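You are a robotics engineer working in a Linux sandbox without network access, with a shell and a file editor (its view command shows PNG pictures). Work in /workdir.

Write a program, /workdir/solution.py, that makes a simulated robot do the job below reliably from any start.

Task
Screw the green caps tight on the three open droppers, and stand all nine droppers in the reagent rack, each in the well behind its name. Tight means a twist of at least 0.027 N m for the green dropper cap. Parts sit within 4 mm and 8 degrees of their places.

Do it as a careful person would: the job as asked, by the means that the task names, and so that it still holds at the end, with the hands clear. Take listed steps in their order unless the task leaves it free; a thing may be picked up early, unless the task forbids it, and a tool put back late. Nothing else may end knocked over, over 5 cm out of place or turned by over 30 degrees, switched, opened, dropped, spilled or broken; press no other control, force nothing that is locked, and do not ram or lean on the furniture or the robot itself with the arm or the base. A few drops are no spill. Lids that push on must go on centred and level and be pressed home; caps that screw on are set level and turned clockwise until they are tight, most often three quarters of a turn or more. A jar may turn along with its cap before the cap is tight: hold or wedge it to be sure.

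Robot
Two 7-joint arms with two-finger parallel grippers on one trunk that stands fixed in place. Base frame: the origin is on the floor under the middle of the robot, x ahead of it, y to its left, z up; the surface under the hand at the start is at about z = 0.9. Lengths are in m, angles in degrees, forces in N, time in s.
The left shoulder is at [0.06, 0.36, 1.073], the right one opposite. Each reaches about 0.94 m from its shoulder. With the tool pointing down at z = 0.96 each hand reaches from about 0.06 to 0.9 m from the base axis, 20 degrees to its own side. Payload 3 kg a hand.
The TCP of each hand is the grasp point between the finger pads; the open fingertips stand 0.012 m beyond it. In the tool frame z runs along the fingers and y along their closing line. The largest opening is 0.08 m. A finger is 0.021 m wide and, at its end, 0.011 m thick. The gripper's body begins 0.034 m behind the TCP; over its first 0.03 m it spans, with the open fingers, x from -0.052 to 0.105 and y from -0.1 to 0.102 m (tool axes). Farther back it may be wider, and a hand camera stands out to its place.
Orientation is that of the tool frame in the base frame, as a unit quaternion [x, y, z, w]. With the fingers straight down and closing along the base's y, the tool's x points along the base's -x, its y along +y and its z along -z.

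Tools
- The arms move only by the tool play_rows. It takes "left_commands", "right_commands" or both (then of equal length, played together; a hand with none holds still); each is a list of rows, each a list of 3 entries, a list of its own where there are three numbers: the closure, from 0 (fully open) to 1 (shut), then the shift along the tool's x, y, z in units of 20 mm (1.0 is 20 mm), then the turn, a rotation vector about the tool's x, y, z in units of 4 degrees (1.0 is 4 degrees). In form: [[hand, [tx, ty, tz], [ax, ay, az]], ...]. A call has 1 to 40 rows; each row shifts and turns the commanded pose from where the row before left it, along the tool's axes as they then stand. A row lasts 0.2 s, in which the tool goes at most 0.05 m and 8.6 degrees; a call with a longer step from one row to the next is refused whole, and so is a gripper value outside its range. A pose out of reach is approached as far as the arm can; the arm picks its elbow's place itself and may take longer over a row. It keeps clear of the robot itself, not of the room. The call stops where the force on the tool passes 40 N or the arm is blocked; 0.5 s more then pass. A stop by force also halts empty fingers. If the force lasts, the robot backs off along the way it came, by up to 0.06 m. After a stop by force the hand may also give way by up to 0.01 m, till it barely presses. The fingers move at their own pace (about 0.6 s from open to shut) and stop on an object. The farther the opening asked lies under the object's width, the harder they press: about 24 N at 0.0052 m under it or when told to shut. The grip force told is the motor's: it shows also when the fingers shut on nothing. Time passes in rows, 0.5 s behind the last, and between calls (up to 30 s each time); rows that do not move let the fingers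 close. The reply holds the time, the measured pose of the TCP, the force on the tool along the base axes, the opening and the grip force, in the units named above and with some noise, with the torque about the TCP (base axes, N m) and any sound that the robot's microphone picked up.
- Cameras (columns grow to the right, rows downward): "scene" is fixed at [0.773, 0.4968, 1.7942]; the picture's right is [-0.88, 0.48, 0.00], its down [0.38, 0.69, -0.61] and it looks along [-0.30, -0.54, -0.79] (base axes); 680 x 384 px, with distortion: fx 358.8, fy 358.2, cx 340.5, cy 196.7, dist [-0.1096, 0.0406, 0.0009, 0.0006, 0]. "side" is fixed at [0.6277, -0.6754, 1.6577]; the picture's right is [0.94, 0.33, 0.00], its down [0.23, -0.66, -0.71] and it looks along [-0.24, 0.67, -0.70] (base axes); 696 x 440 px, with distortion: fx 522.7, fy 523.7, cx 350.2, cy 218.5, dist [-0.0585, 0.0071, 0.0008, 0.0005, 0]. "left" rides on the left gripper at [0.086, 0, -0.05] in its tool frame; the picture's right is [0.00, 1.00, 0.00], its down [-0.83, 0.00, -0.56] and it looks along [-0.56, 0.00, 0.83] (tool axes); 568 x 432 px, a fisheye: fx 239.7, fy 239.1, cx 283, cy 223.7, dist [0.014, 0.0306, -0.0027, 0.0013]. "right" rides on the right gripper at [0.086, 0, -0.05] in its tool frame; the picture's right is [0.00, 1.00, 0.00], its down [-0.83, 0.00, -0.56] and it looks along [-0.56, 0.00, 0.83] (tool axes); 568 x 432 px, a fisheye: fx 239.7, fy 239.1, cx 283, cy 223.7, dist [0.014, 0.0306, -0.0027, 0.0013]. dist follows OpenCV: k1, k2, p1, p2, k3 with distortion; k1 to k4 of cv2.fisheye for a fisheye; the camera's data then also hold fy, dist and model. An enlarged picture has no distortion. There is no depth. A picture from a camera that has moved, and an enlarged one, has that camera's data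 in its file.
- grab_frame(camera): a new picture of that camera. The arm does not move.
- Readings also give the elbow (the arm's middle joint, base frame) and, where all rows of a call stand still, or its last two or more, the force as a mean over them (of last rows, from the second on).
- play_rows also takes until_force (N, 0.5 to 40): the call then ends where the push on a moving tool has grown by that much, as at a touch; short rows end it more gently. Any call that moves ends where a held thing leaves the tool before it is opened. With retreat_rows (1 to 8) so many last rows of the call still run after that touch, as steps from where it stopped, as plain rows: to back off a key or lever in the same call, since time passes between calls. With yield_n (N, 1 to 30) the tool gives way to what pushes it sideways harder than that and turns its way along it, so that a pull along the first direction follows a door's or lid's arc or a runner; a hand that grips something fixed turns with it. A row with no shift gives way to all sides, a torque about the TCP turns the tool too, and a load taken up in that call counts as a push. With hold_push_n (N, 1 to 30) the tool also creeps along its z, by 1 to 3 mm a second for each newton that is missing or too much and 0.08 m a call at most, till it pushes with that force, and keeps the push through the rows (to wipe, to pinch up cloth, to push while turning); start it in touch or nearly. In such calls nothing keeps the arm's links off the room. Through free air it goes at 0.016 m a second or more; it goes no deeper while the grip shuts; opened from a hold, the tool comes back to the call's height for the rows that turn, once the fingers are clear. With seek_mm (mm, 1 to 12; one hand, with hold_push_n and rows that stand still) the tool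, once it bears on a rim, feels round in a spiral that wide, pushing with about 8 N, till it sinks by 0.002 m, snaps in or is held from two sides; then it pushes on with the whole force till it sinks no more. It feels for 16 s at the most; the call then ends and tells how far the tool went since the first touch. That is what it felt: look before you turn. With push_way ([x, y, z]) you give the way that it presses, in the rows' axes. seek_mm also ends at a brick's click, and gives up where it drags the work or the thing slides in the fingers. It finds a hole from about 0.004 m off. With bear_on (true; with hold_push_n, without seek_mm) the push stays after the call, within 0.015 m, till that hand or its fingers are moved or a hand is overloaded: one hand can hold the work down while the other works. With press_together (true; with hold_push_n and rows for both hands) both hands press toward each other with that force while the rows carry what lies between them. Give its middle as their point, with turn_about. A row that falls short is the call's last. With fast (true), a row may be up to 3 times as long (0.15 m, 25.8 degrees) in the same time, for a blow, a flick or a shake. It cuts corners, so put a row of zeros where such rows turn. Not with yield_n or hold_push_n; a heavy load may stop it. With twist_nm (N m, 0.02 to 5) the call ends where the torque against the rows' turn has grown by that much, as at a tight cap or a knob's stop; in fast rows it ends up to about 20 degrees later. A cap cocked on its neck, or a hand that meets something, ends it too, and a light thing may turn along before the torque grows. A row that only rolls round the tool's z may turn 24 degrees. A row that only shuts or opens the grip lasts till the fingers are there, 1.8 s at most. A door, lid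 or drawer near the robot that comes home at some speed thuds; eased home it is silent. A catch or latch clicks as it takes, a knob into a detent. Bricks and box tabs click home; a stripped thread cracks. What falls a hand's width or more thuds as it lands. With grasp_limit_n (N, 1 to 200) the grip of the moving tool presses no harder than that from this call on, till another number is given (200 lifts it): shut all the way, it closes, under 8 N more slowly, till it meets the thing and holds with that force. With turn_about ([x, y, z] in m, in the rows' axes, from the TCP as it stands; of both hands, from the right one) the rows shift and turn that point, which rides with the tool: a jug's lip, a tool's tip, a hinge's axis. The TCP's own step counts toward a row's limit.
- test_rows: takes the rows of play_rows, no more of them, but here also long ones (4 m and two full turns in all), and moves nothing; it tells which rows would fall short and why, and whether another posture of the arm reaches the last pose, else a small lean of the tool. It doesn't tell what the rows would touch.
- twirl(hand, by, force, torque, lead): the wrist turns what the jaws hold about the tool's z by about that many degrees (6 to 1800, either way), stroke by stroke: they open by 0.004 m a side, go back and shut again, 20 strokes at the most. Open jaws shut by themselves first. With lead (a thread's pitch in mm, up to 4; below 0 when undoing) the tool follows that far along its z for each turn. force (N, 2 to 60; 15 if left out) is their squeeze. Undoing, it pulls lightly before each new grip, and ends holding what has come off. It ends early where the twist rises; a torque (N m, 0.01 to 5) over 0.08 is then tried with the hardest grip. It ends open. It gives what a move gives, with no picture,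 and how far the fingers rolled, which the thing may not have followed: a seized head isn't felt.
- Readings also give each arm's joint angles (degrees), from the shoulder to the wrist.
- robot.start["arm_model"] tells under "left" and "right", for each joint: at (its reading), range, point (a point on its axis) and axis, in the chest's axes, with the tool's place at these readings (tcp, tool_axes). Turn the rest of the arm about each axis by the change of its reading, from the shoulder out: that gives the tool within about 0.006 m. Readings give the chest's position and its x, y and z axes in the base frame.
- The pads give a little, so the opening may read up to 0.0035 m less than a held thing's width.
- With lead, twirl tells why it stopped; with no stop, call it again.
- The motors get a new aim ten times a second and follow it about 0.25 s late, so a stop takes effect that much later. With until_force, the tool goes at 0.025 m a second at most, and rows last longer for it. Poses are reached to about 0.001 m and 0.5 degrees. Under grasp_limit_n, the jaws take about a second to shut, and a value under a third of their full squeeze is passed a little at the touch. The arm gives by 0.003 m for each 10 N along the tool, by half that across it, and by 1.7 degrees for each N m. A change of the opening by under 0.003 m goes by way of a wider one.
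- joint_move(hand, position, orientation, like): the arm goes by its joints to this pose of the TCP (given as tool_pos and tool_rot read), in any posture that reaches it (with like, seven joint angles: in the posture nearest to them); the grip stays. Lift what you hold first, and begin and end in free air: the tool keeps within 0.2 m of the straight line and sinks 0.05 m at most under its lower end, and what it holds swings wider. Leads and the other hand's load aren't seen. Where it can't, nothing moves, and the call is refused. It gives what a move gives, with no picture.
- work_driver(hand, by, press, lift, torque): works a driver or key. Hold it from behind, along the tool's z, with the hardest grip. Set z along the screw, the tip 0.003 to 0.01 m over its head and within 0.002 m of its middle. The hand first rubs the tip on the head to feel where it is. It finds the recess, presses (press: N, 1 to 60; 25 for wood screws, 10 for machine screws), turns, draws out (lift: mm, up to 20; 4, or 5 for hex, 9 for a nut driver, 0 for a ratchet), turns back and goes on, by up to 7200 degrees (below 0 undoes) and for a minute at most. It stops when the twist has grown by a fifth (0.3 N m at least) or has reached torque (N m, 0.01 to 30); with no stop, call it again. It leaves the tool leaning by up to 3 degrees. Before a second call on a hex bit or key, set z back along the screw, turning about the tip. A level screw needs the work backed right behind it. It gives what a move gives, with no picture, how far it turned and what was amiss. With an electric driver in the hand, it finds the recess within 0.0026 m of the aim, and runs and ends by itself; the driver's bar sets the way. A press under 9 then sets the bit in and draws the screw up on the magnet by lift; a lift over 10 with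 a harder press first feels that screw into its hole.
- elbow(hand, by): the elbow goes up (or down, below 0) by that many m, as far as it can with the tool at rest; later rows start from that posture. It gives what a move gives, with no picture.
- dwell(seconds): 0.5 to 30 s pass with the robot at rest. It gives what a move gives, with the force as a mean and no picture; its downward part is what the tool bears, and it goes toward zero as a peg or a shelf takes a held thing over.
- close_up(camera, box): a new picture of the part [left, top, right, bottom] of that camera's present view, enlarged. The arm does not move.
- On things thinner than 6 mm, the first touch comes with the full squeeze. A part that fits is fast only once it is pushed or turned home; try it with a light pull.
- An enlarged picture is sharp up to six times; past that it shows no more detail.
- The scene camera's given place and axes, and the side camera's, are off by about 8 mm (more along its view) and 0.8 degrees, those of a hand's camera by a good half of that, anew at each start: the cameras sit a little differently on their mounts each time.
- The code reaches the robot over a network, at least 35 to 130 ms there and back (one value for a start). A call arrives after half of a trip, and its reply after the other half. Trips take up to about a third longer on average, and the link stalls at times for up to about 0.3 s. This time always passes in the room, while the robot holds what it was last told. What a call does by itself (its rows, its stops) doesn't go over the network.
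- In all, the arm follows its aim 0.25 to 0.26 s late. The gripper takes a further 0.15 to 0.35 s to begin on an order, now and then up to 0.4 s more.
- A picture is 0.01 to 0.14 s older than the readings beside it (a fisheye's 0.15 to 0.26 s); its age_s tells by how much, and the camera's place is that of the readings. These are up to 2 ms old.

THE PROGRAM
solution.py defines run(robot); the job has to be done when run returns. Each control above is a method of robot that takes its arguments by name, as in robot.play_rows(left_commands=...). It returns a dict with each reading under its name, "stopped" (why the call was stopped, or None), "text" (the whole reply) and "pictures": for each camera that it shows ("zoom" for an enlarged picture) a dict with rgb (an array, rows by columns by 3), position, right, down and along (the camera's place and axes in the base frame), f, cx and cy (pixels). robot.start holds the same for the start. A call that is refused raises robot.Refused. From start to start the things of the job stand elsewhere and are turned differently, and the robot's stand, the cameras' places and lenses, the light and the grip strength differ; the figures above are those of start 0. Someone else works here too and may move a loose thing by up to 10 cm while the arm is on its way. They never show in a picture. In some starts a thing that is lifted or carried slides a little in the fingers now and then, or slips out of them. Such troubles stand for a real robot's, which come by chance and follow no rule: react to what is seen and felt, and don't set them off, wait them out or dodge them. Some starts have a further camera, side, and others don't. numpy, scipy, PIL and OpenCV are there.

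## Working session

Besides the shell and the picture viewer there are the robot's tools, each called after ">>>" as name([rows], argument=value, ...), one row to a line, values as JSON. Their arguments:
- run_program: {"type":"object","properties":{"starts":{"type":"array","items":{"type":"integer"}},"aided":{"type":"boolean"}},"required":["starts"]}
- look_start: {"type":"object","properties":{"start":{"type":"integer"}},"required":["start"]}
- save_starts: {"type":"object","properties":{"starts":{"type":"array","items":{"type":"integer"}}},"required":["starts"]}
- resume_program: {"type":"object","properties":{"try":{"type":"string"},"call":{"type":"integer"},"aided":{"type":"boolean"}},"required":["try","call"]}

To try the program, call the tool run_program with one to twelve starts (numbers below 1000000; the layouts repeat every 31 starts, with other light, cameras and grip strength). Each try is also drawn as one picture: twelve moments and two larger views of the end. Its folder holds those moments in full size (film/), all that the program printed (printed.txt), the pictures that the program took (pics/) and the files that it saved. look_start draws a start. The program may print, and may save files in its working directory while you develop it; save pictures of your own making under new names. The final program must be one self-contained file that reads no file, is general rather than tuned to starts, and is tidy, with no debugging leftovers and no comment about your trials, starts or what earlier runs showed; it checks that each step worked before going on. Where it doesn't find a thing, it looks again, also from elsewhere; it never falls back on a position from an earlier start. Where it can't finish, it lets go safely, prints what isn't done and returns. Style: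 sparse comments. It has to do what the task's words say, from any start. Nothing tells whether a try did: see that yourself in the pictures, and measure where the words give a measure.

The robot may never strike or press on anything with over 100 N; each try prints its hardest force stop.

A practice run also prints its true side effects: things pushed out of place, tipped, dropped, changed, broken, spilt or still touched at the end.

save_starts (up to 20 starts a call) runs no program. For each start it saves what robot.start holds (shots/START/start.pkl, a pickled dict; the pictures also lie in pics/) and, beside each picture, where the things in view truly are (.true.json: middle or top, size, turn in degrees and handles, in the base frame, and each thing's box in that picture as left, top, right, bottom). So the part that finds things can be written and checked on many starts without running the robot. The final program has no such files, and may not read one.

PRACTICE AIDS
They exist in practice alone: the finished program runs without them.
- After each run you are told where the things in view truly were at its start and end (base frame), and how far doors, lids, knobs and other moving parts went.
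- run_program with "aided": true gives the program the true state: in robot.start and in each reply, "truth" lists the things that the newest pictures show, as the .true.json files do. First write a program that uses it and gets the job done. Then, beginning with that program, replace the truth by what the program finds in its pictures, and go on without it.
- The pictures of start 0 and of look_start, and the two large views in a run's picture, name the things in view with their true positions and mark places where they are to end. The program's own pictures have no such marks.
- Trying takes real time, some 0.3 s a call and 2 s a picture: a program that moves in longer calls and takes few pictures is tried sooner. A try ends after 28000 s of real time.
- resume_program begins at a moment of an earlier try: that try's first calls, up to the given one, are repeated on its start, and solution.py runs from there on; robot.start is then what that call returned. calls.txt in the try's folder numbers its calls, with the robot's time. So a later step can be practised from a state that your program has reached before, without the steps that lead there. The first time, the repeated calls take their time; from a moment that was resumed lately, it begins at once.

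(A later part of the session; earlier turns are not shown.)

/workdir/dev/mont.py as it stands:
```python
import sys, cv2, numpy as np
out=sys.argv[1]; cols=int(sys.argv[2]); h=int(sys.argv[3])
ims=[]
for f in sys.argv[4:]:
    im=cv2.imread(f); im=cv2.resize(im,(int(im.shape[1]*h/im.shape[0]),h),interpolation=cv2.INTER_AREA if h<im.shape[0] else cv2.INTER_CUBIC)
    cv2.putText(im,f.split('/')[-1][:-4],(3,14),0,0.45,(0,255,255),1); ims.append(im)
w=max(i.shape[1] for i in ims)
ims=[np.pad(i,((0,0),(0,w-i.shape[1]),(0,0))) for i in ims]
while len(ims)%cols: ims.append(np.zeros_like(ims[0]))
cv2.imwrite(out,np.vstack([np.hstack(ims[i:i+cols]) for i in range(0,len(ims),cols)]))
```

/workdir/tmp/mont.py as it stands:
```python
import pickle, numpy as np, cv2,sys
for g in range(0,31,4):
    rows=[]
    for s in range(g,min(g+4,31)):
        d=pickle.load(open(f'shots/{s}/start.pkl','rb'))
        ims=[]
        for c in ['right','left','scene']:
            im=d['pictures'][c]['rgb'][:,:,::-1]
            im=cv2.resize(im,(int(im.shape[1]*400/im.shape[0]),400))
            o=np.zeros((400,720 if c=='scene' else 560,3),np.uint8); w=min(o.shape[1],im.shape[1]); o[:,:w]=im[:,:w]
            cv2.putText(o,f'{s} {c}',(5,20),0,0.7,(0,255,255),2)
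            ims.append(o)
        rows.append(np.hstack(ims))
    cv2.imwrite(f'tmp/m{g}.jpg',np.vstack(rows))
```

>>> run_program(starts=[0], aided=true)

```text
start 0: the program ran to its end; ended at 58 s after 44 calls; force stops 0; side effects: none; picture: runs/005_start0/film.png
truly, at the start (base frame, m): thiosulfate dropper middle [0.659, 0.276, 0.941], turned -76.0 degrees; alkalinity dye dropper middle [0.652, 0.18, 0.941], turned -70.0 degrees; acid titrant dropper middle [0.778, 0.026, 0.94], turned -51.0 degrees; dpd buffer dropper middle [0.547, -0.194, 0.94], turned 129.0 degrees; dpd dye dropper middle [0.608, -0.095, 0.94], turned -114.0 degrees; phenol red dropper middle [0.685, -0.147, 0.94], turned -87.0 degrees; calcium buffer dropper middle [0.642, 0.015, 0.94], turned -106.0 degrees; calcium dye dropper middle [0.652, -0.035, 0.94], turned -81.0 degrees; edta titrant dropper middle [0.68, -0.209, 0.94], turned -70.0 degrees; green dropper cap middle [0.784, 0.197, 0.913], turned -106.0 degrees; green dropper cap middle [0.731, 0.109, 0.913], turned -113.0 degrees; green dropper cap middle [0.809, 0.095, 0.913], turned -72.0 degrees; yellow dropper cap middle [0.547, -0.194, 0.971], turned 129.0 degrees; photometer vial middle [0.54, -0.27, 0.936], turned -90.0 degrees; yellow dropper cap middle [0.608, -0.095, 0.971], turned -114.0 degrees; photometer vial middle [0.53, -0.34, 0.936], turned -90.0 degrees
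truly, at the end (base frame, m): thiosulfate dropper middle [0.658, 0.279, 0.941], turned 12.0 degrees; alkalinity dye dropper middle [0.648, 0.193, 0.941], turned -70.0 degrees; acid titrant dropper middle [0.778, 0.026, 0.94], turned -51.0 degrees; dpd buffer dropper middle [0.547, -0.194, 0.94], turned 129.0 degrees; dpd dye dropper middle [0.608, -0.095, 0.94], turned -114.0 degrees; phenol red dropper middle [0.685, -0.147, 0.94], turned -87.0 degrees; calcium buffer dropper middle [0.642, 0.015, 0.94], turned -106.0 degrees; calcium dye dropper middle [0.652, -0.035, 0.94], turned -81.0 degrees; edta titrant dropper middle [0.68, -0.209, 0.94], turned -70.0 degrees; green dropper cap middle [0.657, 0.275, 0.975], turned -60.0 degrees; green dropper cap middle [0.731, 0.109, 0.913], turned -113.0 degrees; green dropper cap middle [0.809, 0.095, 0.913], turned -72.0 degrees; paper towel middle [0.609, 0.207, 0.905]; spa sample bottle cap middle [0.75, 0.46, 1.023], turned -84.0 degrees; pH comparator middle [0.572, 0.444, 0.947], turned -82.0 degrees; spa sample bottle middle [0.75, 0.46, 0.964], turned -84.0 degrees
 green dro [0.658, 0.275, 0.982] 134.0 0 [0.968, 0.995]
       thiosulfa [0.658, 0.273, 0.941] -178.0 2 [0.9, 0.982]
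turn4: t 45.3 dt 11.4 p [0.6583, 0.2752, 0.9901] yaw -59.7 lean [ 0.28 -0.43] F [0.0, -0.5, 5.5] T [-0.06, 0.01, 0.0] w 0.0203 g 23.8 ["left joints allow a turn about the tool's z of: [160.0, -170.0]"]
       green dro [0.658, 0.275, 0.982] 104.0 0 [0.968, 0.995]
       thiosulfa [0.657, 0.273, 0.941] 154.0 2 [0.9, 0.982]
turn5: t 47.3 dt 12.4 p [0.6575, 0.2752, 0.9902] yaw -89.8 lean [ 0.41 -0.24] F [0.0, -0.7, 5.9] T [-0.07, 0.03, 0.04] w 0.0203 g 24.1 ["left joints allow a turn about the tool's z of: [130.0, -200.0]"]
       green dro [0.657, 0.275, 0.982] 74.0 0 [0.968, 0.995]
       thiosulfa [0.656, 0.274, 0.941] 126.0 2 [0.9, 0.982]
turn6: t 49.3 dt 13.2 p [0.6582, 0.2754, 0.9907] yaw -120.1 lean [ 0.21 -0.14] F [-0.6, -0.6, 6.8] T [-0.02, 0.07, 0.01] w 0.0203 g 24.4 ["left joints allow a turn about the tool's z of: [100.0, -230.0]"]
       green dro [0.658, 0.276, 0.982] 44.0 0 [0.968, 0.996]
       thiosulfa [0.656, 0.276, 0.941] 97.0 2 [0.9, 0.982]
turn7: t 51.2 dt 12.5 p [0.6575, 0.275, 0.9907] yaw -149.9 lean [ 0.25 -0.05] F [-1.1, -0.8, 6.7] T [0.03, 0.05, 0.02] w 0.0203 g 23.8 ["left joints allow a turn about the tool's z of: [70.0, -260.0]"]
       green dro [0.658, 0.275, 0.982] 14.0 0 [0.969, 0.996]
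       thiosulfa [0.656, 0.277, 0.941] 70.0 1 [0.901, 0.982]
turn8: t 53.2 dt 10.6 p [0.6583, 0.2751, 0.9903] yaw -179.9 lean [0.34 0.11] F [0.3, -0.8, 7.0] T [0.06, 0.01, 0.0] w 0.0203 g 24.3 ["left joints allow a turn about the tool's z of: [40.0, -290.0]"]
       green dro [0.658, 0.275, 0.982] -16.0 0 [0.968, 0.995]
       thiosulfa [0.658, 0.278, 0.941] 41.0 0 [0.9, 0.982]
turn9: t 55.2 dt 15.3 p [0.6578, 0.2755, 0.9902] yaw 150.0 lean [0.36 0.02] F [0.1, 0.3, 6.1] T [0.05, 0.05, 0.01] w 0.0203 g 24.6 ["left joints allow a turn about the tool's z of: [10.0, -320.0]"]
       green dro [0.658, 0.275, 0.982] -46.0 0 [0.968, 0.995]
       thiosulfa [0.659, 0.278, 0.941] 11.0 2 [0.9, 0.982]
go left [0.659 0.276 1.05 ] -> [0.6616, 0.276, 1.0462] [0.966, -0.259, 0.002, 0.0] F [-0.8, 0.5, -1.0] None t 57.9 dt 1.1 []
end: t 57.9 dt 1.7 p [0.6616, 0.276, 1.0462] yaw 150.0 lean [ 0.22 -0.06] F [-0.8, 0.5, -1.0] T [0.02, 0.01, -0.02] w 0.0402 g 0.1 ["left joints allow a turn about the tool's z of: [10.0, -320.0]"]
       green dro [0.657, 0.275, 0.975] -60.0 25 [0.957, 0.994]
       thiosulfa [0.658, 0.279, 0.941] 12.0 0 [0.901, 0.982]
```

```bash
cd /workdir; d=$(ls -d runs/* | tail -1); cat $d/printed.txt | cut -c1-300; python3 dev/mont.py tmp/a.jpg 4 400 $(ls $d/pics/*.png | grep -v 000_)
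```

```text
go left [0.784 0.197 1.03 ] -> [0.7846, 0.1975, 1.0312] [0.707, -0.707, 0.001, 0.002] F [-0.2, 0.0, -0.9] None t 3.2 dt 3.5 []
  settle: t 4.3 dt 0.8 p [0.7847, 0.1977, 1.032] yaw 89.9 lean [-0.08 -0.24] F [0.3, -0.6, 0.6] T [-0.01, 0.0, -0.01] w 0.0802 g 0.0 []
  settle: t 5.3 dt 0.8 p [0.7847, 0.1977, 1.032] yaw 89.9 lean [-0.08 -0.24] F [-0.6, 0.5, 0.2] T [0.03, -0.01, -0.01] w 0.0802 g 0.2 []
  settle: t 6.4 dt 1.6 p [0.7847, 0.1977, 1.032] yaw 89.9 lean [-0.08 -0.24] F [-0.1, 0.8, 0.1] T [0.03, 0.02, 0.01] w 0.0802 g 0.2 []
  corr [-0.0007 -0.0007 -0.002 ]: t 7.2 dt 0.8 p [0.784, 0.1969, 1.0291] yaw 89.9 lean [-0.08 -0.24] F [0.0, 0.0, 0.8] T [0.0, 0.05, 0.01] w 0.0802 g 0.1 ["left joints allow a turn about the tool's z of: [330.0, -20.0]"]
  settle: t 8.3 dt 0.8 p [0.7844, 0.1976, 1.029] yaw 89.9 lean [-0.08 -0.24] F [0.1, 0.2, 0.2] T [-0.03, -0.05, -0.01] w 0.0802 g 0.1 []
  corr [-0.0004 -0.0006  0.001 ]: t 9.0 dt 0.8 p [0.7841, 0.1966, 1.0304] yaw 89.9 lean [-0.   -0.16] F [-0.1, -0.1, -0.7] T [-0.01, 0.0, 0.05] w 0.0802 g 0.1 ["left joints allow a turn about the tool's z of: [330.0, -20.0]"]
  settle: t 10.1 dt 0.9 p [0.7841, 0.1967, 1.0302] yaw 89.9 lean [-0.08 -0.24] F [-1.6, -0.4, 0.3] T [-0.02, -0.01, 0.05] w 0.0802 g 0.1 []
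go left [0.784 0.197 0.921] -> [0.7836, 0.1971, 0.918] [0.708, -0.706, -0.001, -0.004] F [-0.9, -1.5, 0.6] None t 12.5 dt 2.4 []
  settle: t 13.5 dt 1.8 p [0.7837, 0.1968, 0.9185] yaw 90.2 lean [0.08 0.24] F [-1.6, 0.3, 0.4] T [0.01, 0.01, -0.03] w 0.0397 g 0.1 []
  settle: t 14.6 dt 1.6 p [0.7837, 0.1968, 0.9185] yaw 90.2 lean [0.08 0.24] F [-0.5, -1.1, -0.4] T [0.04, 0.03, -0.04] w 0.0397 g 0.1 []
  settle: t 15.7 dt 1.9 p [0.7837, 0.1968, 0.9185] yaw 90.2 lean [0.08 0.24] F [-1.7, -0.3, -1.1] T [0.02, -0.02, -0.04] w 0.0397 g 0.1 []
  corr [0.0003 0.0002 0.0025]: t 16.5 dt 1.3 p [0.7837, 0.1969, 0.9219] yaw 90.2 lean [0.16 0.32] F [-0.3, -0.6, 1.1] T [0.03, -0.07, -0.02] w 0.0397 g 0.1 ["left joints allow a turn about the tool's z of: [330.0, -20.0]"]
  settle: t 17.6 dt 2.2 p [0.7835, 0.1967, 0.9211] yaw 90.2 lean [0.16 0.32] F [0.2, 0.2, 0.0] T [0.0, -0.06, -0.04] w 0.0397 g 0.1 []
  corr [ 0.0005  0.0003 -0.0001]: t 18.3 dt 1.2 p [0.7837, 0.1967, 0.9221] yaw 90.2 lean [0.08 0.24] F [0.2, -0.9, -0.1] T [0.02, -0.02, -0.03] w 0.0397 g 0.0 ["left joints allow a turn about the tool's z of: [330.0, -20.0]"]
  settle: t 19.4 dt 1.4 p [0.7837, 0.1967, 0.9221] yaw 90.2 lean [0.08 0.24] F [-0.1, 0.1, 0.1] T [0.0, -0.03, -0.03] w 0.0397 g 0.0 []
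grip: t 20.6 dt 1.8 p [0.7837, 0.1967, 0.9221] yaw 90.2 lean [0.08 0.24] F [0.4, 0.3, 0.3] T [-0.03, 0.01, -0.06] w 0.0203 g 23.7 ["left joints allow a turn about the tool's z of: [330.0, -20.0]"]
       green dro [0.784, 0.197, 0.914] -106.0 0 [0.9, 0.927]
go left [0.784 0.197 1.02 ] -> [0.7837, 0.1961, 1.02] [0.708, -0.706, 0.001, 0.002] F [0.4, 0.2, -0.9] None t 22.1 dt 2.7 []
lift: t 22.1 dt 2.7 p [0.7837, 0.1961, 1.02] yaw 90.2 lean [-0.08 -0.24] F [0.4, 0.2, -0.9] T [0.01, -0.02, 0.03] w 0.0203 g 24.1 ["left joints allow a turn about the tool's z of: [330.0, -20.0]"]
       green dro [0.784, 0.196, 1.011] -106.0 1 [0.998, 1.025]
go left [0.659 0.276 1.012] -> [0.6609, 0.2782, 1.0126] [-0.705, 0.71, 0.001, 0.0] F [0.3, 0.8, -0.2] None t 24.3 dt 4.2 []
  settle: t 25.4 dt 1.6 p [0.661, 0.2782, 1.0126] yaw 89.6 lean [-0.08  0.08] F [0.0, 0.0, -0.2] T [-0.01, 0.0, -0.01] w 0.0203 g 24.4 []
  settle: t 26.5 dt 1.6 p [0.661, 0.2782, 1.0126] yaw 89.6 lean [-0.08  0.08] F [-0.3, -0.3, -0.3] T [0.02, 0.02, 0.0] w 0.0203 g 23.9 []
  settle: t 27.5 dt 1.4 p [0.661, 0.2782, 1.0126] yaw 89.6 lean [-0.08  0.08] F [1.3, 0.1, 0.5] T [0.01, 0.01, 0.01] w 0.0203 g 23.9 []
  corr [-0.002  -0.0022 -0.0006]: t 29.1 dt 2.9 p [0.6595, 0.2761, 1.0127] yaw 89.6 lean [0.08 0.4 ] F [-0.8, -0.9, -0.4] T [-0.02, 0.0, -0.02] w 0.0203 g 24.3 ["left joints allow a turn about the tool's z of: [310.0, -20.0]"]
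  settle: t 30.1 dt 1.7 p [0.6595, 0.2761, 1.0127] yaw 89.6 lean [0.08 0.4 ] F [-0.2, 0.2, -0.4] T [0.04, -0.01, -0.02] w 0.0203 g 24.5 []
  corr [-0.0005 -0.0001 -0.0007]: t 30.9 dt 1.4 p [0.6585, 0.2754, 1.0122] yaw 89.6 lean [0.08 0.4 ] F [0.4, -0.6, 1.4] T [0.02, -0.02, 0.02] w 0.0203 g 24.2 ["left joints allow a turn about the tool's z of: [310.0, -20.0]"]
  settle: t 32.0 dt 1.5 p [0.6586, 0.2754, 1.0121] yaw 89.6 lean [0.08 0.4 ] F [0.3, 0.7, -0.2] T [0.0, 0.0, 0.0] w 0.0203 g 23.5 []
above: t 32.0 dt 1.5 p [0.6586, 0.2754, 1.0121] yaw 89.6 lean [0.08 0.4 ] F [0.3, 0.7, -0.2] T [0.0, 0.0, 0.0] w 0.0203 g 23.5 []
       green dro [0.658, 0.275, 1.004] -107.0 0 [0.99, 1.017]
       thiosulfa [0.659, 0.276, 0.941] -76.0 0 [0.901, 0.982]
go left [0.659 0.276 0.975] -> [0.6577, 0.275, 0.9902] [0.707, -0.707, -0.001, -0.001] F [0.2, -0.3, 1.5] stopped in row 13 (left hand): the force on the tool changed by as much as was asked; the commanded pose now lies on the row's line, as far along as the tool got t 35.2 dt 5.3 []
touch: t 35.2 dt 5.3 p [0.6577, 0.275, 0.9902] yaw 90.0 lean [0.   0.16] F [0.2, -0.3, 1.5] T [-0.02, -0.04, -0.02] w 0.0203 g 23.7 ["left joints allow a turn about the tool's z of: [310.0, -20.0]", "stopped in row 13 (left hand): the force on the tool changed by as much as was asked; the commanded 
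       green dro [0.658, 0.275, 0.982] -106.0 0 [0.968, 0.995]
       thiosulfa [0.659, 0.276, 0.941] -76.0 0 [0.9, 0.981]
pic: t 35.2 dt 2.6 p [0.6577, 0.275, 0.9902] yaw 90.0 lean [0.   0.16] F [0.2, -0.3, 1.5] T [-0.02, -0.04, -0.02] w 0.0203 g 23.7 ["left joints allow a turn about the tool's z of: [310.0, -20.0]", "stopped in row 13 (left hand): the force on the tool changed by as much as was asked; the commanded po
       green dro [0.658, 0.275, 0.982] -106.0 0 [0.968, 0.995]
       thiosulfa [0.659, 0.276, 0.941] -76.0 0 [0.9, 0.981]
turn0: t 37.4 dt 6.6 p [0.6576, 0.2758, 0.9901] yaw 60.1 lean [ 0.47 -0.13] F [0.5, 0.6, 5.7] T [0.01, -0.05, 0.0] w 0.0203 g 24.3 ["left joints allow a turn about the tool's z of: [280.0, -50.0]"]
       green dro [0.658, 0.276, 0.982] -136.0 0 [0.968, 0.995]
       thiosulfa [0.66, 0.276, 0.941] -94.0 2 [0.9, 0.982]
turn1: t 39.3 dt 7.7 p [0.6584, 0.2758, 0.9902] yaw 30.0 lean [0.33 0.09] F [0.5, -0.3, 6.4] T [-0.04, -0.08, 0.03] w 0.0203 g 23.6 ["left joints allow a turn about the tool's z of: [250.0, -80.0]"]
       green dro [0.658, 0.276, 0.982] -166.0 0 [0.968, 0.995]
       thiosulfa [0.66, 0.275, 0.941] -122.0 2 [0.9, 0.982]
turn2: t 41.3 dt 13.1 p [0.6583, 0.2756, 0.9903] yaw -0.2 lean [ 0.23 -0.23] F [1.0, -0.4, 4.4] T [-0.06, -0.04, -0.02] w 0.0203 g 23.9 ["left joints allow a turn about the tool's z of: [220.0, -110.0]"]
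       green dro [0.658, 0.276, 0.982] 164.0 0 [0.968, 0.995]
       thiosulfa [0.66, 0.274, 0.941] -150.0 2 [0.9, 0.982]
turn3: t 43.3 dt 14.3 p [0.658, 0.2753, 0.9903] yaw -30.0 lean [ 0.16 -0.28] F [-0.9, 0.5, 5.4] T [-0.03, -0.03, 0.01] w 0.0203 g 24.4 ["left joints allow a turn about the tool's z of: [190.0, -140.0]"]
       green dro [0.658, 0.275, 0.982] 134.0 0 [0.968, 0.995]
       thiosulfa [0.658, 0.273, 0.941] -178.0 2 [0.9, 0.982]
turn4: t 45.3 dt 11.4 p [0.6583, 0.2752, 0.9901] yaw -59.7 lean [ 0.28 -0.43] F [0.0, -0.5, 5.5] T [-0.06, 0.01, 0.0] w 0.0203 g 23.8 ["left joints allow a turn about the tool's z of: [160.0, -170.0]"]
       green dro [0.658, 0.275, 0.982] 104.0 0 [0.968, 0.995]
       thiosulfa [0.657, 0.273, 0.941] 154.0 2 [0.9, 0.982]
turn5: t 47.3 dt 12.4 p [0.6575, 0.2752, 0.9902] yaw -89.8 lean [ 0.41 -0.24] F [0.0, -0.7, 5.9] T [-0.07, 0.03, 0.04] w 0.0203 g 24.1 ["left joints allow a turn about the tool's z of: [130.0, -200.0]"]
       green dro [0.657, 0.275, 0.982] 74.0 0 [0.968, 0.995]
       thiosulfa [0.656, 0.274, 0.941] 126.0 2 [0.9, 0.982]
turn6: t 49.3 dt 13.2 p [0.6582, 0.2754, 0.9907] yaw -120.1 lean [ 0.21 -0.14] F [-0.6, -0.6, 6.8] T [-0.02, 0.07, 0.01] w 0.0203 g 24.4 ["left joints allow a turn about the tool's z of: [100.0, -230.0]"]
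       green dro [0.658, 0.276, 0.982] 44.0 0 [0.968, 0.996]
       thiosulfa [0.656, 0.276, 0.941] 97.0 2 [0.9, 0.982]
turn7: t 51.2 dt 12.5 p [0.6575, 0.275, 0.9907] yaw -149.9 lean [ 0.25 -0.05] F [-1.1, -0.8, 6.7] T [0.03, 0.05, 0.02] w 0.0203 g 23.8 ["left joints allow a turn about the tool's z of: [70.0, -260.0]"]
       green dro [0.658, 0.275, 0.982] 14.0 0 [0.969, 0.996]
       thiosulfa [0.656, 0.277, 0.941] 70.0 1 [0.901, 0.982]
turn8: t 53.2 dt 10.6 p [0.6583, 0.2751, 0.9903] yaw -179.9 lean [0.34 0.11] F [0.3, -0.8, 7.0] T [0.06, 0.01, 0.0] w 0.0203 g 24.3 ["left joints allow a turn about the tool's z of: [40.0, -290.0]"]
       green dro [0.658, 0.275, 0.982] -16.0 0 [0.968, 0.995]
       thiosulfa [0.658, 0.278, 0.941] 41.0 0 [0.9, 0.982]
turn9: t 55.2 dt 15.3 p [0.6578, 0.2755, 0.9902] yaw 150.0 lean [0.36 0.02] F [0.1, 0.3, 6.1] T [0.05, 0.05, 0.01] w 0.0203 g 24.6 ["left joints allow a turn about the tool's z of: [10.0, -320.0]"]
       green dro [0.658, 0.275, 0.982] -46.0 0 [0.968, 0.995]
       thiosulfa [0.659, 0.278, 0.941] 11.0 2 [0.9, 0.982]
go left [0.659 0.276 1.05 ] -> [0.6616, 0.276, 1.0462] [0.966, -0.259, 0.002, 0.0] F [-0.8, 0.5, -1.0] None t 57.9 dt 1.1 []
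end: t 57.9 dt 1.7 p [0.6616, 0.276, 1.0462] yaw 150.0 lean [ 0.22 -0.06] F [-0.8, 0.5, -1.0] T [0.02, 0.01, -0.02] w 0.0402 g 0.1 ["left joints allow a turn about the tool's z of: [10.0, -320.0]"]
       green dro [0.657, 0.275, 0.975] -60.0 25 [0.957, 0.994]
       thiosulfa [0.658, 0.279, 0.941] 12.0 0 [0.901, 0.982]
```

View /workdir/tmp/a.jpg

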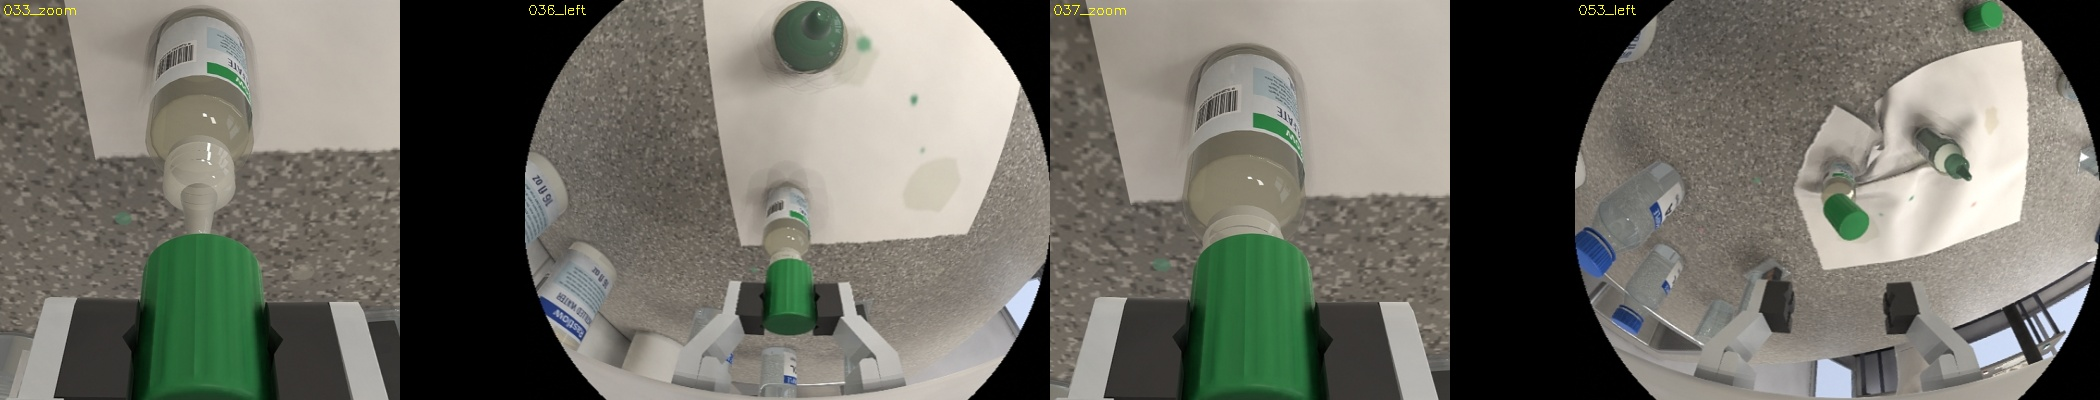

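```bash
cd /workdir; cat > dev/base.py <<'E'
import time, pickle, os
import numpy as np, cv2
from scipy.spatial.transform import Rotation as Rot

def down(yaw=0.0, pitch=0.0):
    return (Rot.from_euler('z', yaw, degrees=True) * Rot.from_euler('y', -pitch, degrees=True) * Rot.from_quat([0, 1, 0, 0])).as_matrix()

class Bot:
    def __init__(s, robot):
        s.r = robot; s.last = robot.start; s.n = 0; s.dt = 0
        s.grip = {h: (1.0 if s.last[h + '_gripper_force'] > 3 else 1 - min(1, s.last[h + '_gripper_width'] / 0.08)) for h in ('left', 'right')}
        s.cmd = {h: s.pose(h) for h in ('left', 'right')}
    def pose(s, h):
        return np.array(s.last[h + '_tool_pos'], float), Rot.from_quat(s.last[h + '_tool_rot']).as_matrix()
    def call(s, name, **k):
        t = time.time()
        r = getattr(s.r, name)(**k)
        if 'left_tool_pos' in r: s.last = r
        s.dt = time.time() - t
        return r
    def sync(s, h): s.cmd[h] = s.pose(h)
    def rows(s, h, p, R=None, step=0.04, ang=8.0):
        p0, R0 = s.cmd[h]
        R = R0 if R is None else R
        rv = Rot.from_matrix(R0.T @ R).as_rotvec()
        d = np.asarray(p, float) - p0
        n = int(max(1, np.ceil(np.linalg.norm(d) / step), np.ceil(np.degrees(np.linalg.norm(rv)) / ang)))
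        out = []
        for i in range(n):
            Ri = R0 @ Rot.from_rotvec(rv * i / n).as_matrix()
            out.append([s.grip[h], (Ri.T @ d / n / 0.02).tolist(), (np.degrees(rv) / n / 4).tolist()])
        s.cmd[h] = (np.asarray(p, float), R)
        return out
    def go(s, h, p, R=None, step=0.04, ang=8.0, still=0, **k):
        rows = s.rows(h, p, R, step, ang) + [[s.grip[h], [0, 0, 0], [0, 0, 0]]] * still
        for i in range(0, len(rows), 40):
            r = s.call('play_rows', **{h + '_commands': rows[i:i + 40]}, **k)
            if r['stopped']: s.sync(h); break
        show(s, h, 'go %s err %s' % (np.round(p, 4), np.round((s.pose(h)[0] - p) * 1000, 1)))
        return r
    def hold(s, h, g, n=1, **k):
        s.grip[h] = g
        return s.call('play_rows', **{h + '_commands': [[g, [0, 0, 0], [0, 0, 0]]] * n}, **k)
    def trim(s, h, p, tol=0.0003, tries=5, gain=0.8, z=False):
        for i in range(tries):
            e = np.array(p) - s.pose(h)[0]
            if not z: e[2] = 0
            if np.linalg.norm(e) < tol: break
            s.go(h, s.cmd[h][0] + gain * e, still=1)
            print('     trim left', np.round((s.pose(h)[0] - p) * 1000, 1))

def tr(r, name, near=None):
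    L = [t for t in r.get('truth', []) if t['name'] == name]
    if near is not None: L.sort(key=lambda t: np.linalg.norm(np.array(t['centre'][:2]) - near[:2]))
    return L[0] if L else None
def show(b, h, tag, r=None, near=None, name=None):
    q = r or b.last; r = b.last
    R = b.pose(h)[1]
    s = f"{tag}: t {r['time_s']} dt {b.dt:.1f} p {r[h+'_tool_pos']} yaw {np.degrees(np.arctan2(-R[1,0], -R[0,0])):.1f} lean {np.degrees(R[:2,2]).round(1)} F {r[h+'_wrist_force']} T {r[h+'_wrist_torque']} w {r[h+'_gripper_width']}"
    extra = [l[:160] for l in r['text'].split('\n') if not l.startswith(('time_s', 'left_', 'right_', 'chest', 'left joints', 'right joints'))]
    print(s, extra or '')
    if near is not None:
        print('      ', *[(n[:9], t['centre'], t['yaw'], t['tilt'], t['foot_top_z']) for n in ('green dropper cap', name) for t in [tr(q, n, np.array(near))] if t])

def project(pic, P):
    P = np.asarray(P, float) - pic['position']
    x, y, z = P @ pic['right'], P @ pic['down'], P @ pic['along']
    f, fy = pic['f'], pic.get('fy', pic['f'])
    k = pic.get('dist')
    if pic.get('model') == 'fisheye':
        r = np.hypot(x, y) + 1e-12; th = np.arctan2(r, z); t2 = th * th
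        td = th * (1 + t2 * (k[0] + t2 * (k[1] + t2 * (k[2] + t2 * k[3]))))
        a, b = x / r * td, y / r * td
    else:
        a, b = x / z, y / z
        if k is not None:
            r2 = a * a + b * b; g = 1 + r2 * (k[0] + r2 * (k[1] + r2 * k[4]))
            a, b = a * g + 2 * k[2] * a * b + k[3] * (r2 + 2 * a * a), b * g + k[2] * (r2 + 2 * b * b) + 2 * k[3] * a * b
    return np.stack([f * a + pic['cx'], fy * b + pic['cy']], -1)
E
cat > dev/e3.py <<'E'
def run(robot):
    b = Bot(robot); h = 'left'
    c = np.array([0.784, 0.197]); d = np.array([0.778, 0.026]); name = 'acid titrant dropper'
    w = np.array([0.42, 0.12])
    b.grip[h] = 0.55
    b.go(h, [*d, 1.03], down(0)); b.go(h, [*d, 0.964], still=1); b.trim(h, [*d, 0.964], 0.0005)
    b.hold(h, 1.0); show(b, h, 'grip', near=d, name=name)
    b.go(h, [*d, 1.06]); b.call('close_up', camera='left', box=[220, 160, 350, 340])
    b.go(h, [*w, 1.06]); b.go(h, [*w, 0.97]); b.go(h, [*w, 0.955], until_force=3); show(b, h, 'set', near=w, name=name)
    b.hold(h, 0.6)
    b.go(h, b.cmd[h][0], down(90), ang=8.5); b.hold(h, 1.0)
    z = b.cmd[h][0][2]
    b.go(h, [*w, z + 0.005]);  b.go(h, [*w, 0.955], until_force=3); show(b, h, 'set', near=w, name=name)
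    w1 = b.pose(h)[0][:2]
    b.hold(h, 0.55)
    b.go(h, [*w, 1.06]); b.go(h, [*c, 1.06], down(0)); b.go(h, [*c, 0.921], still=1)
    b.hold(h, 1.0); b.hold(h, 0.6); b.go(h, [*c, 0.921], down(90), still=1); b.hold(h, 1.0); show(b, h, 'cap', near=c, name=name)
    zc = b.pose(h)[0][2] - 0.9
    b.go(h, [*c, 1.03]); b.go(h, [*w1, 1.03]); b.go(h, [*w1, 0.9 + 0.074 + zc], still=1)
    b.trim(h, [*w1, 0])
    b.call('close_up', camera='left', box=[240, 200, 330, 310])
    b.go(h, b.cmd[h][0] - [0, 0, 0.003], still=1); b.trim(h, [*w1, 0])
    b.go(h, b.cmd[h][0] - [0, 0, 0.02], step=0.002, until_force=3); show(b, h, 'touch', near=w, name=name)
    b.call('close_up', camera='left', box=[240, 200, 330, 310])
E
cat dev/base.py dev/e3.py > solution.py
```

```text
(no output)
```

>>> run_program(starts=[0], aided=true)

```text
start 0: the program ran to its end; ended at 51 s after 39 calls; force stops 1, the hardest at 40 N; side effects: dropper acid is still touched; picture: runs/006_start0/film.png
truly, at the start (base frame, m): thiosulfate dropper middle [0.659, 0.276, 0.941], turned -76.0 degrees; alkalinity dye dropper middle [0.652, 0.18, 0.941], turned -70.0 degrees; acid titrant dropper middle [0.778, 0.026, 0.94], turned -51.0 degrees; dpd buffer dropper middle [0.547, -0.194, 0.94], turned 129.0 degrees; dpd dye dropper middle [0.608, -0.095, 0.94], turned -114.0 degrees; phenol red dropper middle [0.685, -0.147, 0.94], turned -87.0 degrees; calcium buffer dropper middle [0.642, 0.015, 0.94], turned -106.0 degrees; calcium dye dropper middle [0.652, -0.035, 0.94], turned -81.0 degrees; edta titrant dropper middle [0.68, -0.209, 0.94], turned -70.0 degrees; green dropper cap middle [0.784, 0.197, 0.913], turned -106.0 degrees; green dropper cap middle [0.731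, 0.109, 0.913], turned -113.0 degrees; green dropper cap middle [0.809, 0.095, 0.913], turned -72.0 degrees; yellow dropper cap middle [0.547, -0.194, 0.971], turned 129.0 degrees; photometer vial middle [0.54, -0.27, 0.936], turned -90.0 degrees; yellow dropper cap middle [0.608, -0.095, 0.971], turned -114.0 degrees; photometer vial middle [0.53, -0.34, 0.936], turned -90.0 degrees
truly, at the end (base frame, m): thiosulfate dropper middle [0.659, 0.276, 0.941], turned -76.0 degrees; alkalinity dye dropper middle [0.652, 0.18, 0.941], turned -70.0 degrees; acid titrant dropper middle [0.421, 0.12, 0.94], turned -56.0 degrees; dpd buffer dropper middle [0.547, -0.194, 0.94], turned 129.0 degrees; dpd dye dropper middle [0.608, -0.095, 0.94], turned -114.0 degrees; phenol red dropper middle [0.685, -0.147, 0.94], turned -87.0 degrees; calcium buffer dropper middle [0.642, 0.015, 0.94], turned -106.0 degrees; calcium dye dropper middle [0.652, -0.035, 0.94], turned -81.0 degrees; edta titrant dropper middle [0.68, -0.209, 0.94], turned -70.0 degrees; green dropper cap middle [0.787, 0.292, 0.911], turned 166.0 degrees; green dropper cap middle [0.731, 0.109, 0.913], turned -113.0 degrees; green dropper cap middle [0.809, 0.095, 0.913], turned -72.0 degrees; paper towel middle [0.595, 0.18, 0.9]; chlorine comparator middle [0.528, -0.046, 0.947], turned -96.0 degrees; blue dropper cap middle [0.642, 0.015, 0.971], turned -106.0 degrees; yellow dropper cap middle [0.547, -0.194, 0.971], turned 129.0 degrees
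.6 -0.7]: t 43.7 dt 1.1 p [0.421, 0.1197, 0.994] yaw 90.2 lean [-0.   0.2] F [0.4, -0.6, -0.2] T [0.01, 0.0, 0.01] w 0.0001 ['stops so far: 1, the hardest at 40 N']
     trim left [4.00e-01 4.00e-01 9.94e+02]
go [0.4208 0.1203 0.9917] err [ 0.3 -0.6  1.2]: t 44.7 dt 1.2 p [0.4211, 0.1197, 0.9929] yaw 90.2 lean [0.1 0.1] F [-0.1, -0.2, 3.1] T [0.01, 0.01, -0.02] w 0.0001 ['stops so far: 1, the hardest at 40 N']
go [0.4204 0.12   0.9917] err [ 1.1 -0.6  1.3]: t 45.7 dt 1.7 p [0.4215, 0.1194, 0.993] yaw 90.2 lean [-0.   0.2] F [-0.7, 0.1, 3.2] T [-0.01, 0.01, -0.03] w 0.0001 ['stops so far: 1, the hardest at 40 N']
     trim left [9.00e-01 1.00e-01 9.93e+02]
go [0.4197 0.1199 0.9917] err [ 1.8 -0.4  1.3]: t 46.7 dt 2.2 p [0.4215, 0.1195, 0.993] yaw 90.2 lean [-0.   0.2] F [-0.5, -0.7, 3.2] T [0.01, -0.02, -0.01] w 0.0001 ['stops so far: 1, the hardest at 40 N']
     trim left [9.00e-01 2.00e-01 9.93e+02]
go [0.419  0.1198 0.9917] err [ 1.2 -0.6  1.1]: t 47.7 dt 1.6 p [0.4202, 0.1192, 0.9928] yaw 90.2 lean [0.1 0.1] F [0.5, 0.8, 4.6] T [0.02, -0.01, 0.0] w 0.0001 ['stops so far: 1, the hardest at 40 N']
     trim left [-4.000e-01 -1.000e-01  9.928e+02]
go [0.4193 0.1199 0.9917] err [ 0.9 -0.7  1.1]: t 48.7 dt 1.4 p [0.4202, 0.1192, 0.9928] yaw 90.2 lean [0.1 0.1] F [1.0, 0.2, 4.5] T [0.03, -0.04, -0.02] w 0.0001 ['stops so far: 1, the hardest at 40 N']
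     trim left [-4.000e-01 -1.000e-01  9.928e+02]
go [0.4196 0.1199 0.9917] err [ 0.9 -0.7  1. ]: t 49.7 dt 1.3 p [0.4205, 0.1192, 0.9927] yaw 90.2 lean [0.1 0.1] F [-0.2, 0.4, 4.5] T [0.03, 0.02, -0.03] w 0.0001 ['stops so far: 1, the hardest at 40 N']
     trim left [-1.000e-01 -1.000e-01  9.927e+02]
go [0.4196 0.1199 0.9717] err [ 1.3  0.1 21.3]: t 50.7 dt 1.4 p [0.4209, 0.12, 0.993] yaw 90.2 lean [-0.   0.2] F [-0.3, -0.2, 0.3] T [-0.02, 0.02, -0.02] w 0.0001 ['stops so far: 1, the hardest at 40 N', "stopped in row 2 (left hand): the force on the tool changed by as much as was asked; the commanded pose now lies on the row's line, as far along as the tool got"]
touch: t 50.7 dt 1.4 p [0.4209, 0.12, 0.993] yaw 90.2 lean [-0.   0.2] F [-0.3, -0.2, 0.3] T [-0.02, 0.02, -0.02] w 0.0001 ['stops so far: 1, the hardest at 40 N', "stopped in row 2 (left hand): the force on the tool changed by as much as was asked; the commanded pose now lies on the row's line, as far along as the tool got"]
       ('green dro', [0.731, 0.109, 0.913], -113.0, 0, [0.9, 0.927]) ('acid titr', [0.421, 0.12, 0.94], -56.0, 0, [0.9, 0.981])
```

```bash
cd /workdir; d=$(ls -d runs/* | tail -1); cat $d/printed.txt | cut -c1-260; tail -3 $d/calls.txt; python3 dev/mont.py tmp/a.jpg 3 500 $(ls $d/pics/*.png | grep -v 000_)
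```

```text
go [0.778 0.026 1.03 ] err [-3.3  1.3 -0.3]: t 3.2 dt 4.1 p [0.7747, 0.0273, 1.0297] yaw -0.0 lean [0.1 0. ] F [-0.9, 1.2, 0.4] T [-0.02, 0.0, -0.02] w 0.0361 
go [0.778 0.026 0.964] err [-1.9  1.5 -0.4]: t 4.5 dt 1.8 p [0.7761, 0.0275, 0.9636] yaw -0.0 lean [0.1 0. ] F [0.3, 0.8, 0.1] T [-0.02, 0.03, 0.02] w 0.0361 
go [0.7795 0.0248 0.964 ] err [-1.4  1.2  0.1]: t 5.5 dt 1.4 p [0.7781, 0.026, 0.9641] yaw -0.0 lean [0.1 0. ] F [0.1, -0.7, -0.3] T [0.0, -0.05, -0.03] w 0.0361 
     trim left [0.1 0.  0.1]
grip: t 6.5 dt 2.5 p [0.7781, 0.0261, 0.9641] yaw -0.0 lean [0.1 0. ] F [-0.2, 0.1, 0.3] T [-0.01, 0.01, -0.01] w 0.0249 
       ('green dro', [0.809, 0.095, 0.913], -72.0, 0, [0.9, 0.927]) ('acid titr', [0.778, 0.026, 0.941], -51.0, 0, [0.9, 0.981])
go [0.778 0.026 1.06 ] err [ -0.5  -0.3 -41.4]: t 7.5 dt 2.6 p [0.7775, 0.0257, 1.0186] yaw -0.0 lean [0.1 0. ] F [0.2, -1.1, -0.9] T [0.01, -0.01, 0.0] w 0.0249 ['left hand out of reach, approached as far as the arm can: row 2 (row 2: the arm is stretched; sh
go [0.42 0.12 1.06] err [ -4.   -2.4 -38.5]: t 10.8 dt 6.4 p [0.416, 0.1176, 1.0215] yaw -0.0 lean [0.1 0. ] F [-0.8, 0.2, 0.0] T [0.0, -0.04, 0.01] w 0.025 
go [0.42 0.12 0.97] err [  1.2  -4.  -15.3]: t 12.2 dt 3.7 p [0.4212, 0.116, 0.9547] yaw 0.0 lean [ 0.5 -0.3] F [-0.9, -0.1, 1.7] T [-0.04, 0.02, 0.04] w 0.0249 ['stops so far: 1, the hardest at 40 N', 'stopped in row 3 (left hand): the force on the tool passe
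go [0.42  0.12  0.955] err [-0.2  0.5 -0.5]: t 12.9 dt 1.8 p [0.4198, 0.1205, 0.9545] yaw 0.0 lean [ 0.5 -0.3] F [0.6, 0.3, -0.4] T [-0.01, 0.05, 0.02] w 0.0249 ['stops so far: 1, the hardest at 40 N']
set: t 12.9 dt 1.8 p [0.4198, 0.1205, 0.9545] yaw 0.0 lean [ 0.5 -0.3] F [0.6, 0.3, -0.4] T [-0.01, 0.05, 0.02] w 0.0249 ['stops so far: 1, the hardest at 40 N']
       ('green dro', [0.731, 0.109, 0.913], -113.0, 0, [0.9, 0.927]) ('acid titr', [0.419, 0.12, 0.941], -56.0, 0, [0.9, 0.981])
go [0.42  0.12  0.955] err [ 0.4 -0.5 -0.4]: t 17.2 dt 3.8 p [0.4204, 0.1195, 0.9546] yaw 90.0 lean [0.1 0.1] F [-1.3, 0.7, 0.2] T [-0.02, -0.01, 0.01] w 0.0319 ['stops so far: 1, the hardest at 40 N']
go [0.42 0.12 0.96] err [ 0.6 -0.5 -1.3]: t 19.1 dt 1.4 p [0.4206, 0.1195, 0.9587] yaw 90.2 lean [-0.   0.2] F [0.0, -0.8, -0.8] T [0.0, 0.02, 0.03] w 0.0251 ['stops so far: 1, the hardest at 40 N']
go [0.42  0.12  0.955] err [ 0.6 -0.7 -0.3]: t 19.9 dt 1.7 p [0.4206, 0.1193, 0.9547] yaw 90.1 lean [0.1 0.1] F [-0.6, -0.1, 0.8] T [-0.03, 0.0, -0.01] w 0.0251 ['stops so far: 1, the hardest at 40 N']
set: t 19.9 dt 1.7 p [0.4206, 0.1193, 0.9547] yaw 90.1 lean [0.1 0.1] F [-0.6, -0.1, 0.8] T [-0.03, 0.0, -0.01] w 0.0251 ['stops so far: 1, the hardest at 40 N']
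       ('green dro', [0.731, 0.109, 0.913], -113.0, 0, [0.9, 0.927]) ('acid titr', [0.421, 0.121, 0.941], -56.0, 0, [0.9, 0.981])
go [0.42 0.12 1.06] err [2.5 2.1 0.2]: t 22.6 dt 1.4 p [0.4225, 0.1221, 1.0602] yaw 90.2 lean [0.2 0.1] F [0.5, 0.3, -0.3] T [0.02, 0.02, -0.02] w 0.0358 ['stops so far: 1, the hardest at 40 N']
go [0.784 0.197 1.06 ] err [ 1.3  1.6 -0.6]: t 25.6 dt 3.7 p [0.7853, 0.1986, 1.0594] yaw -0.1 lean [-0.2 -0.1] F [0.3, -1.0, 0.0] T [0.03, -0.03, -0.01] w 0.0358 ['stops so far: 1, the hardest at 40 N']
go [0.784 0.197 0.921] err [ 2.1 -2.2 16.3]: t 27.1 dt 2.2 p [0.7861, 0.1948, 0.9373] yaw 0.3 lean [0.7 0.8] F [-5.3, -0.3, 23.5] T [0.63, 0.05, 0.13] w 0.0358 ['stops so far: 1, the hardest at 40 N']
go [0.784 0.197 0.921] err [ 0.1  0.3 -0.3]: t 32.9 dt 3.6 p [0.7841, 0.1973, 0.9207] yaw 90.0 lean [0.2 0.2] F [-1.0, -0.2, 0.6] T [0.09, -0.05, -0.06] w 0.0321 ['stops so far: 1, the hardest at 40 N']
cap: t 34.1 dt 1.7 p [0.784, 0.1973, 0.9207] yaw 89.9 lean [0.2 0.2] F [-0.5, -0.1, 0.1] T [0.04, -0.03, -0.03] w 0.0001 ['stops so far: 1, the hardest at 40 N']
       ('green dro', [0.787, 0.292, 0.911], 166.0, 90, [0.896, 0.925]) ('acid titr', [0.421, 0.121, 0.94], -56.0, 0, [0.9, 0.981])
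go [0.784 0.197 1.03 ] err [-1.5 -0.7 -1.1]: t 35.2 dt 2.5 p [0.7825, 0.1963, 1.0289] yaw 90.0 lean [0.2 0.2] F [0.1, -0.8, -0.5] T [-0.02, 0.05, 0.0] w 0.0001 ['stops so far: 1, the hardest at 40 N']
go [0.4206 0.1193 1.03  ] err [-0.9 -1.9  0.4]: t 37.8 dt 2.5 p [0.4197, 0.1174, 1.0304] yaw 90.2 lean [0.1 0.1] F [0.4, 0.3, -0.2] T [-0.08, -0.01, -0.01] w 0.0001 ['stops so far: 1, the hardest at 40 N']
go [0.4206 0.1193 0.9947] err [-0.7 -2.7  0.8]: t 38.8 dt 1.0 p [0.4199, 0.1166, 0.9955] yaw 90.2 lean [-0.   0.2] F [-0.2, -0.5, 0.0] T [0.03, 0.0, 0.01] w 0.0001 ['stops so far: 1, the hardest at 40 N']
go [0.4212 0.1215 0.9947] err [-1.  -2.3  0.9]: t 39.8 dt 1.0 p [0.4202, 0.1192, 0.9956] yaw 90.2 lean [-0.   0.2] F [0.4, -0.6, 0.3] T [0.03, -0.01, 0.0] w 0.0001 ['stops so far: 1, the hardest at 40 N']
     trim left [-4.000e-01 -1.000e-01  9.956e+02]
go [0.4215 0.1215 0.9947] err [-0.9 -1.5 -0.2]: t 40.8 dt 1.6 p [0.4206, 0.12, 0.9945] yaw 90.2 lean [-0.   0.2] F [-1.2, 0.1, -0.1] T [-0.02, -0.01, -0.01] w 0.0001 ['stops so far: 1, the hardest at 40 N']
     trim left [0.000e+00 7.000e-01 9.945e+02]
go [0.4215 0.121  0.9947] err [-0.5 -1.3 -0.5]: t 41.7 dt 1.0 p [0.421, 0.1197, 0.9942] yaw 90.2 lean [-0.   0.2] F [0.1, -0.3, 0.9] T [-0.02, -0.05, -0.02] w 0.0001 ['stops so far: 1, the hardest at 40 N']
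     trim left [4.000e-01 4.000e-01 9.942e+02]
go [0.4212 0.1207 0.9947] err [-0.2 -1.  -0.7]: t 42.7 dt 0.9 p [0.421, 0.1197, 0.994] yaw 90.2 lean [-0.   0.2] F [0.2, 0.4, -0.1] T [-0.01, -0.02, -0.02] w 0.0001 ['stops so far: 1, the hardest at 40 N']
     trim left [4.00e-01 4.00e-01 9.94e+02]
go [0.4208 0.1203 0.9947] err [ 0.2 -0.6 -0.7]: t 43.7 dt 1.1 p [0.421, 0.1197, 0.994] yaw 90.2 lean [-0.   0.2] F [0.4, -0.6, -0.2] T [0.01, 0.0, 0.01] w 0.0001 ['stops so far: 1, the hardest at 40 N']
     trim left [4.00e-01 4.00e-01 9.94e+02]
go [0.4208 0.1203 0.9917] err [ 0.3 -0.6  1.2]: t 44.7 dt 1.2 p [0.4211, 0.1197, 0.9929] yaw 90.2 lean [0.1 0.1] F [-0.1, -0.2, 3.1] T [0.01, 0.01, -0.02] w 0.0001 ['stops so far: 1, the hardest at 40 N']
go [0.4204 0.12   0.9917] err [ 1.1 -0.6  1.3]: t 45.7 dt 1.7 p [0.4215, 0.1194, 0.993] yaw 90.2 lean [-0.   0.2] F [-0.7, 0.1, 3.2] T [-0.01, 0.01, -0.03] w 0.0001 ['stops so far: 1, the hardest at 40 N']
     trim left [9.00e-01 1.00e-01 9.93e+02]
go [0.4197 0.1199 0.9917] err [ 1.8 -0.4  1.3]: t 46.7 dt 2.2 p [0.4215, 0.1195, 0.993] yaw 90.2 lean [-0.   0.2] F [-0.5, -0.7, 3.2] T [0.01, -0.02, -0.01] w 0.0001 ['stops so far: 1, the hardest at 40 N']
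     trim left [9.00e-01 2.00e-01 9.93e+02]
go [0.419  0.1198 0.9917] err [ 1.2 -0.6  1.1]: t 47.7 dt 1.6 p [0.4202, 0.1192, 0.9928] yaw 90.2 lean [0.1 0.1] F [0.5, 0.8, 4.6] T [0.02, -0.01, 0.0] w 0.0001 ['stops so far: 1, the hardest at 40 N']
     trim left [-4.000e-01 -1.000e-01  9.928e+02]
go [0.4193 0.1199 0.9917] err [ 0.9 -0.7  1.1]: t 48.7 dt 1.4 p [0.4202, 0.1192, 0.9928] yaw 90.2 lean [0.1 0.1] F [1.0, 0.2, 4.5] T [0.03, -0.04, -0.02] w 0.0001 ['stops so far: 1, the hardest at 40 N']
     trim left [-4.000e-01 -1.000e-01  9.928e+02]
go [0.4196 0.1199 0.9917] err [ 0.9 -0.7  1. ]: t 49.7 dt 1.3 p [0.4205, 0.1192, 0.9927] yaw 90.2 lean [0.1 0.1] F [-0.2, 0.4, 4.5] T [0.03, 0.02, -0.03] w 0.0001 ['stops so far: 1, the hardest at 40 N']
     trim left [-1.000e-01 -1.000e-01  9.927e+02]
go [0.4196 0.1199 0.9717] err [ 1.3  0.1 21.3]: t 50.7 dt 1.4 p [0.4209, 0.12, 0.993] yaw 90.2 lean [-0.   0.2] F [-0.3, -0.2, 0.3] T [-0.02, 0.02, -0.02] w 0.0001 ['stops so far: 1, the hardest at 40 N', "stopped in row 2 (left hand): the force on the tool ch
touch: t 50.7 dt 1.4 p [0.4209, 0.12, 0.993] yaw 90.2 lean [-0.   0.2] F [-0.3, -0.2, 0.3] T [-0.02, 0.02, -0.02] w 0.0001 ['stops so far: 1, the hardest at 40 N', "stopped in row 2 (left hand): the force on the tool changed by as much as was asked; the comman
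       ('green dro', [0.731, 0.109, 0.913], -113.0, 0, [0.9, 0.927]) ('acid titr', [0.421, 0.12, 0.94], -56.0, 0, [0.9, 0.981])
37 49.7 s play_rows
38 50.7 s play_rows
39 50.8 s close_up
```

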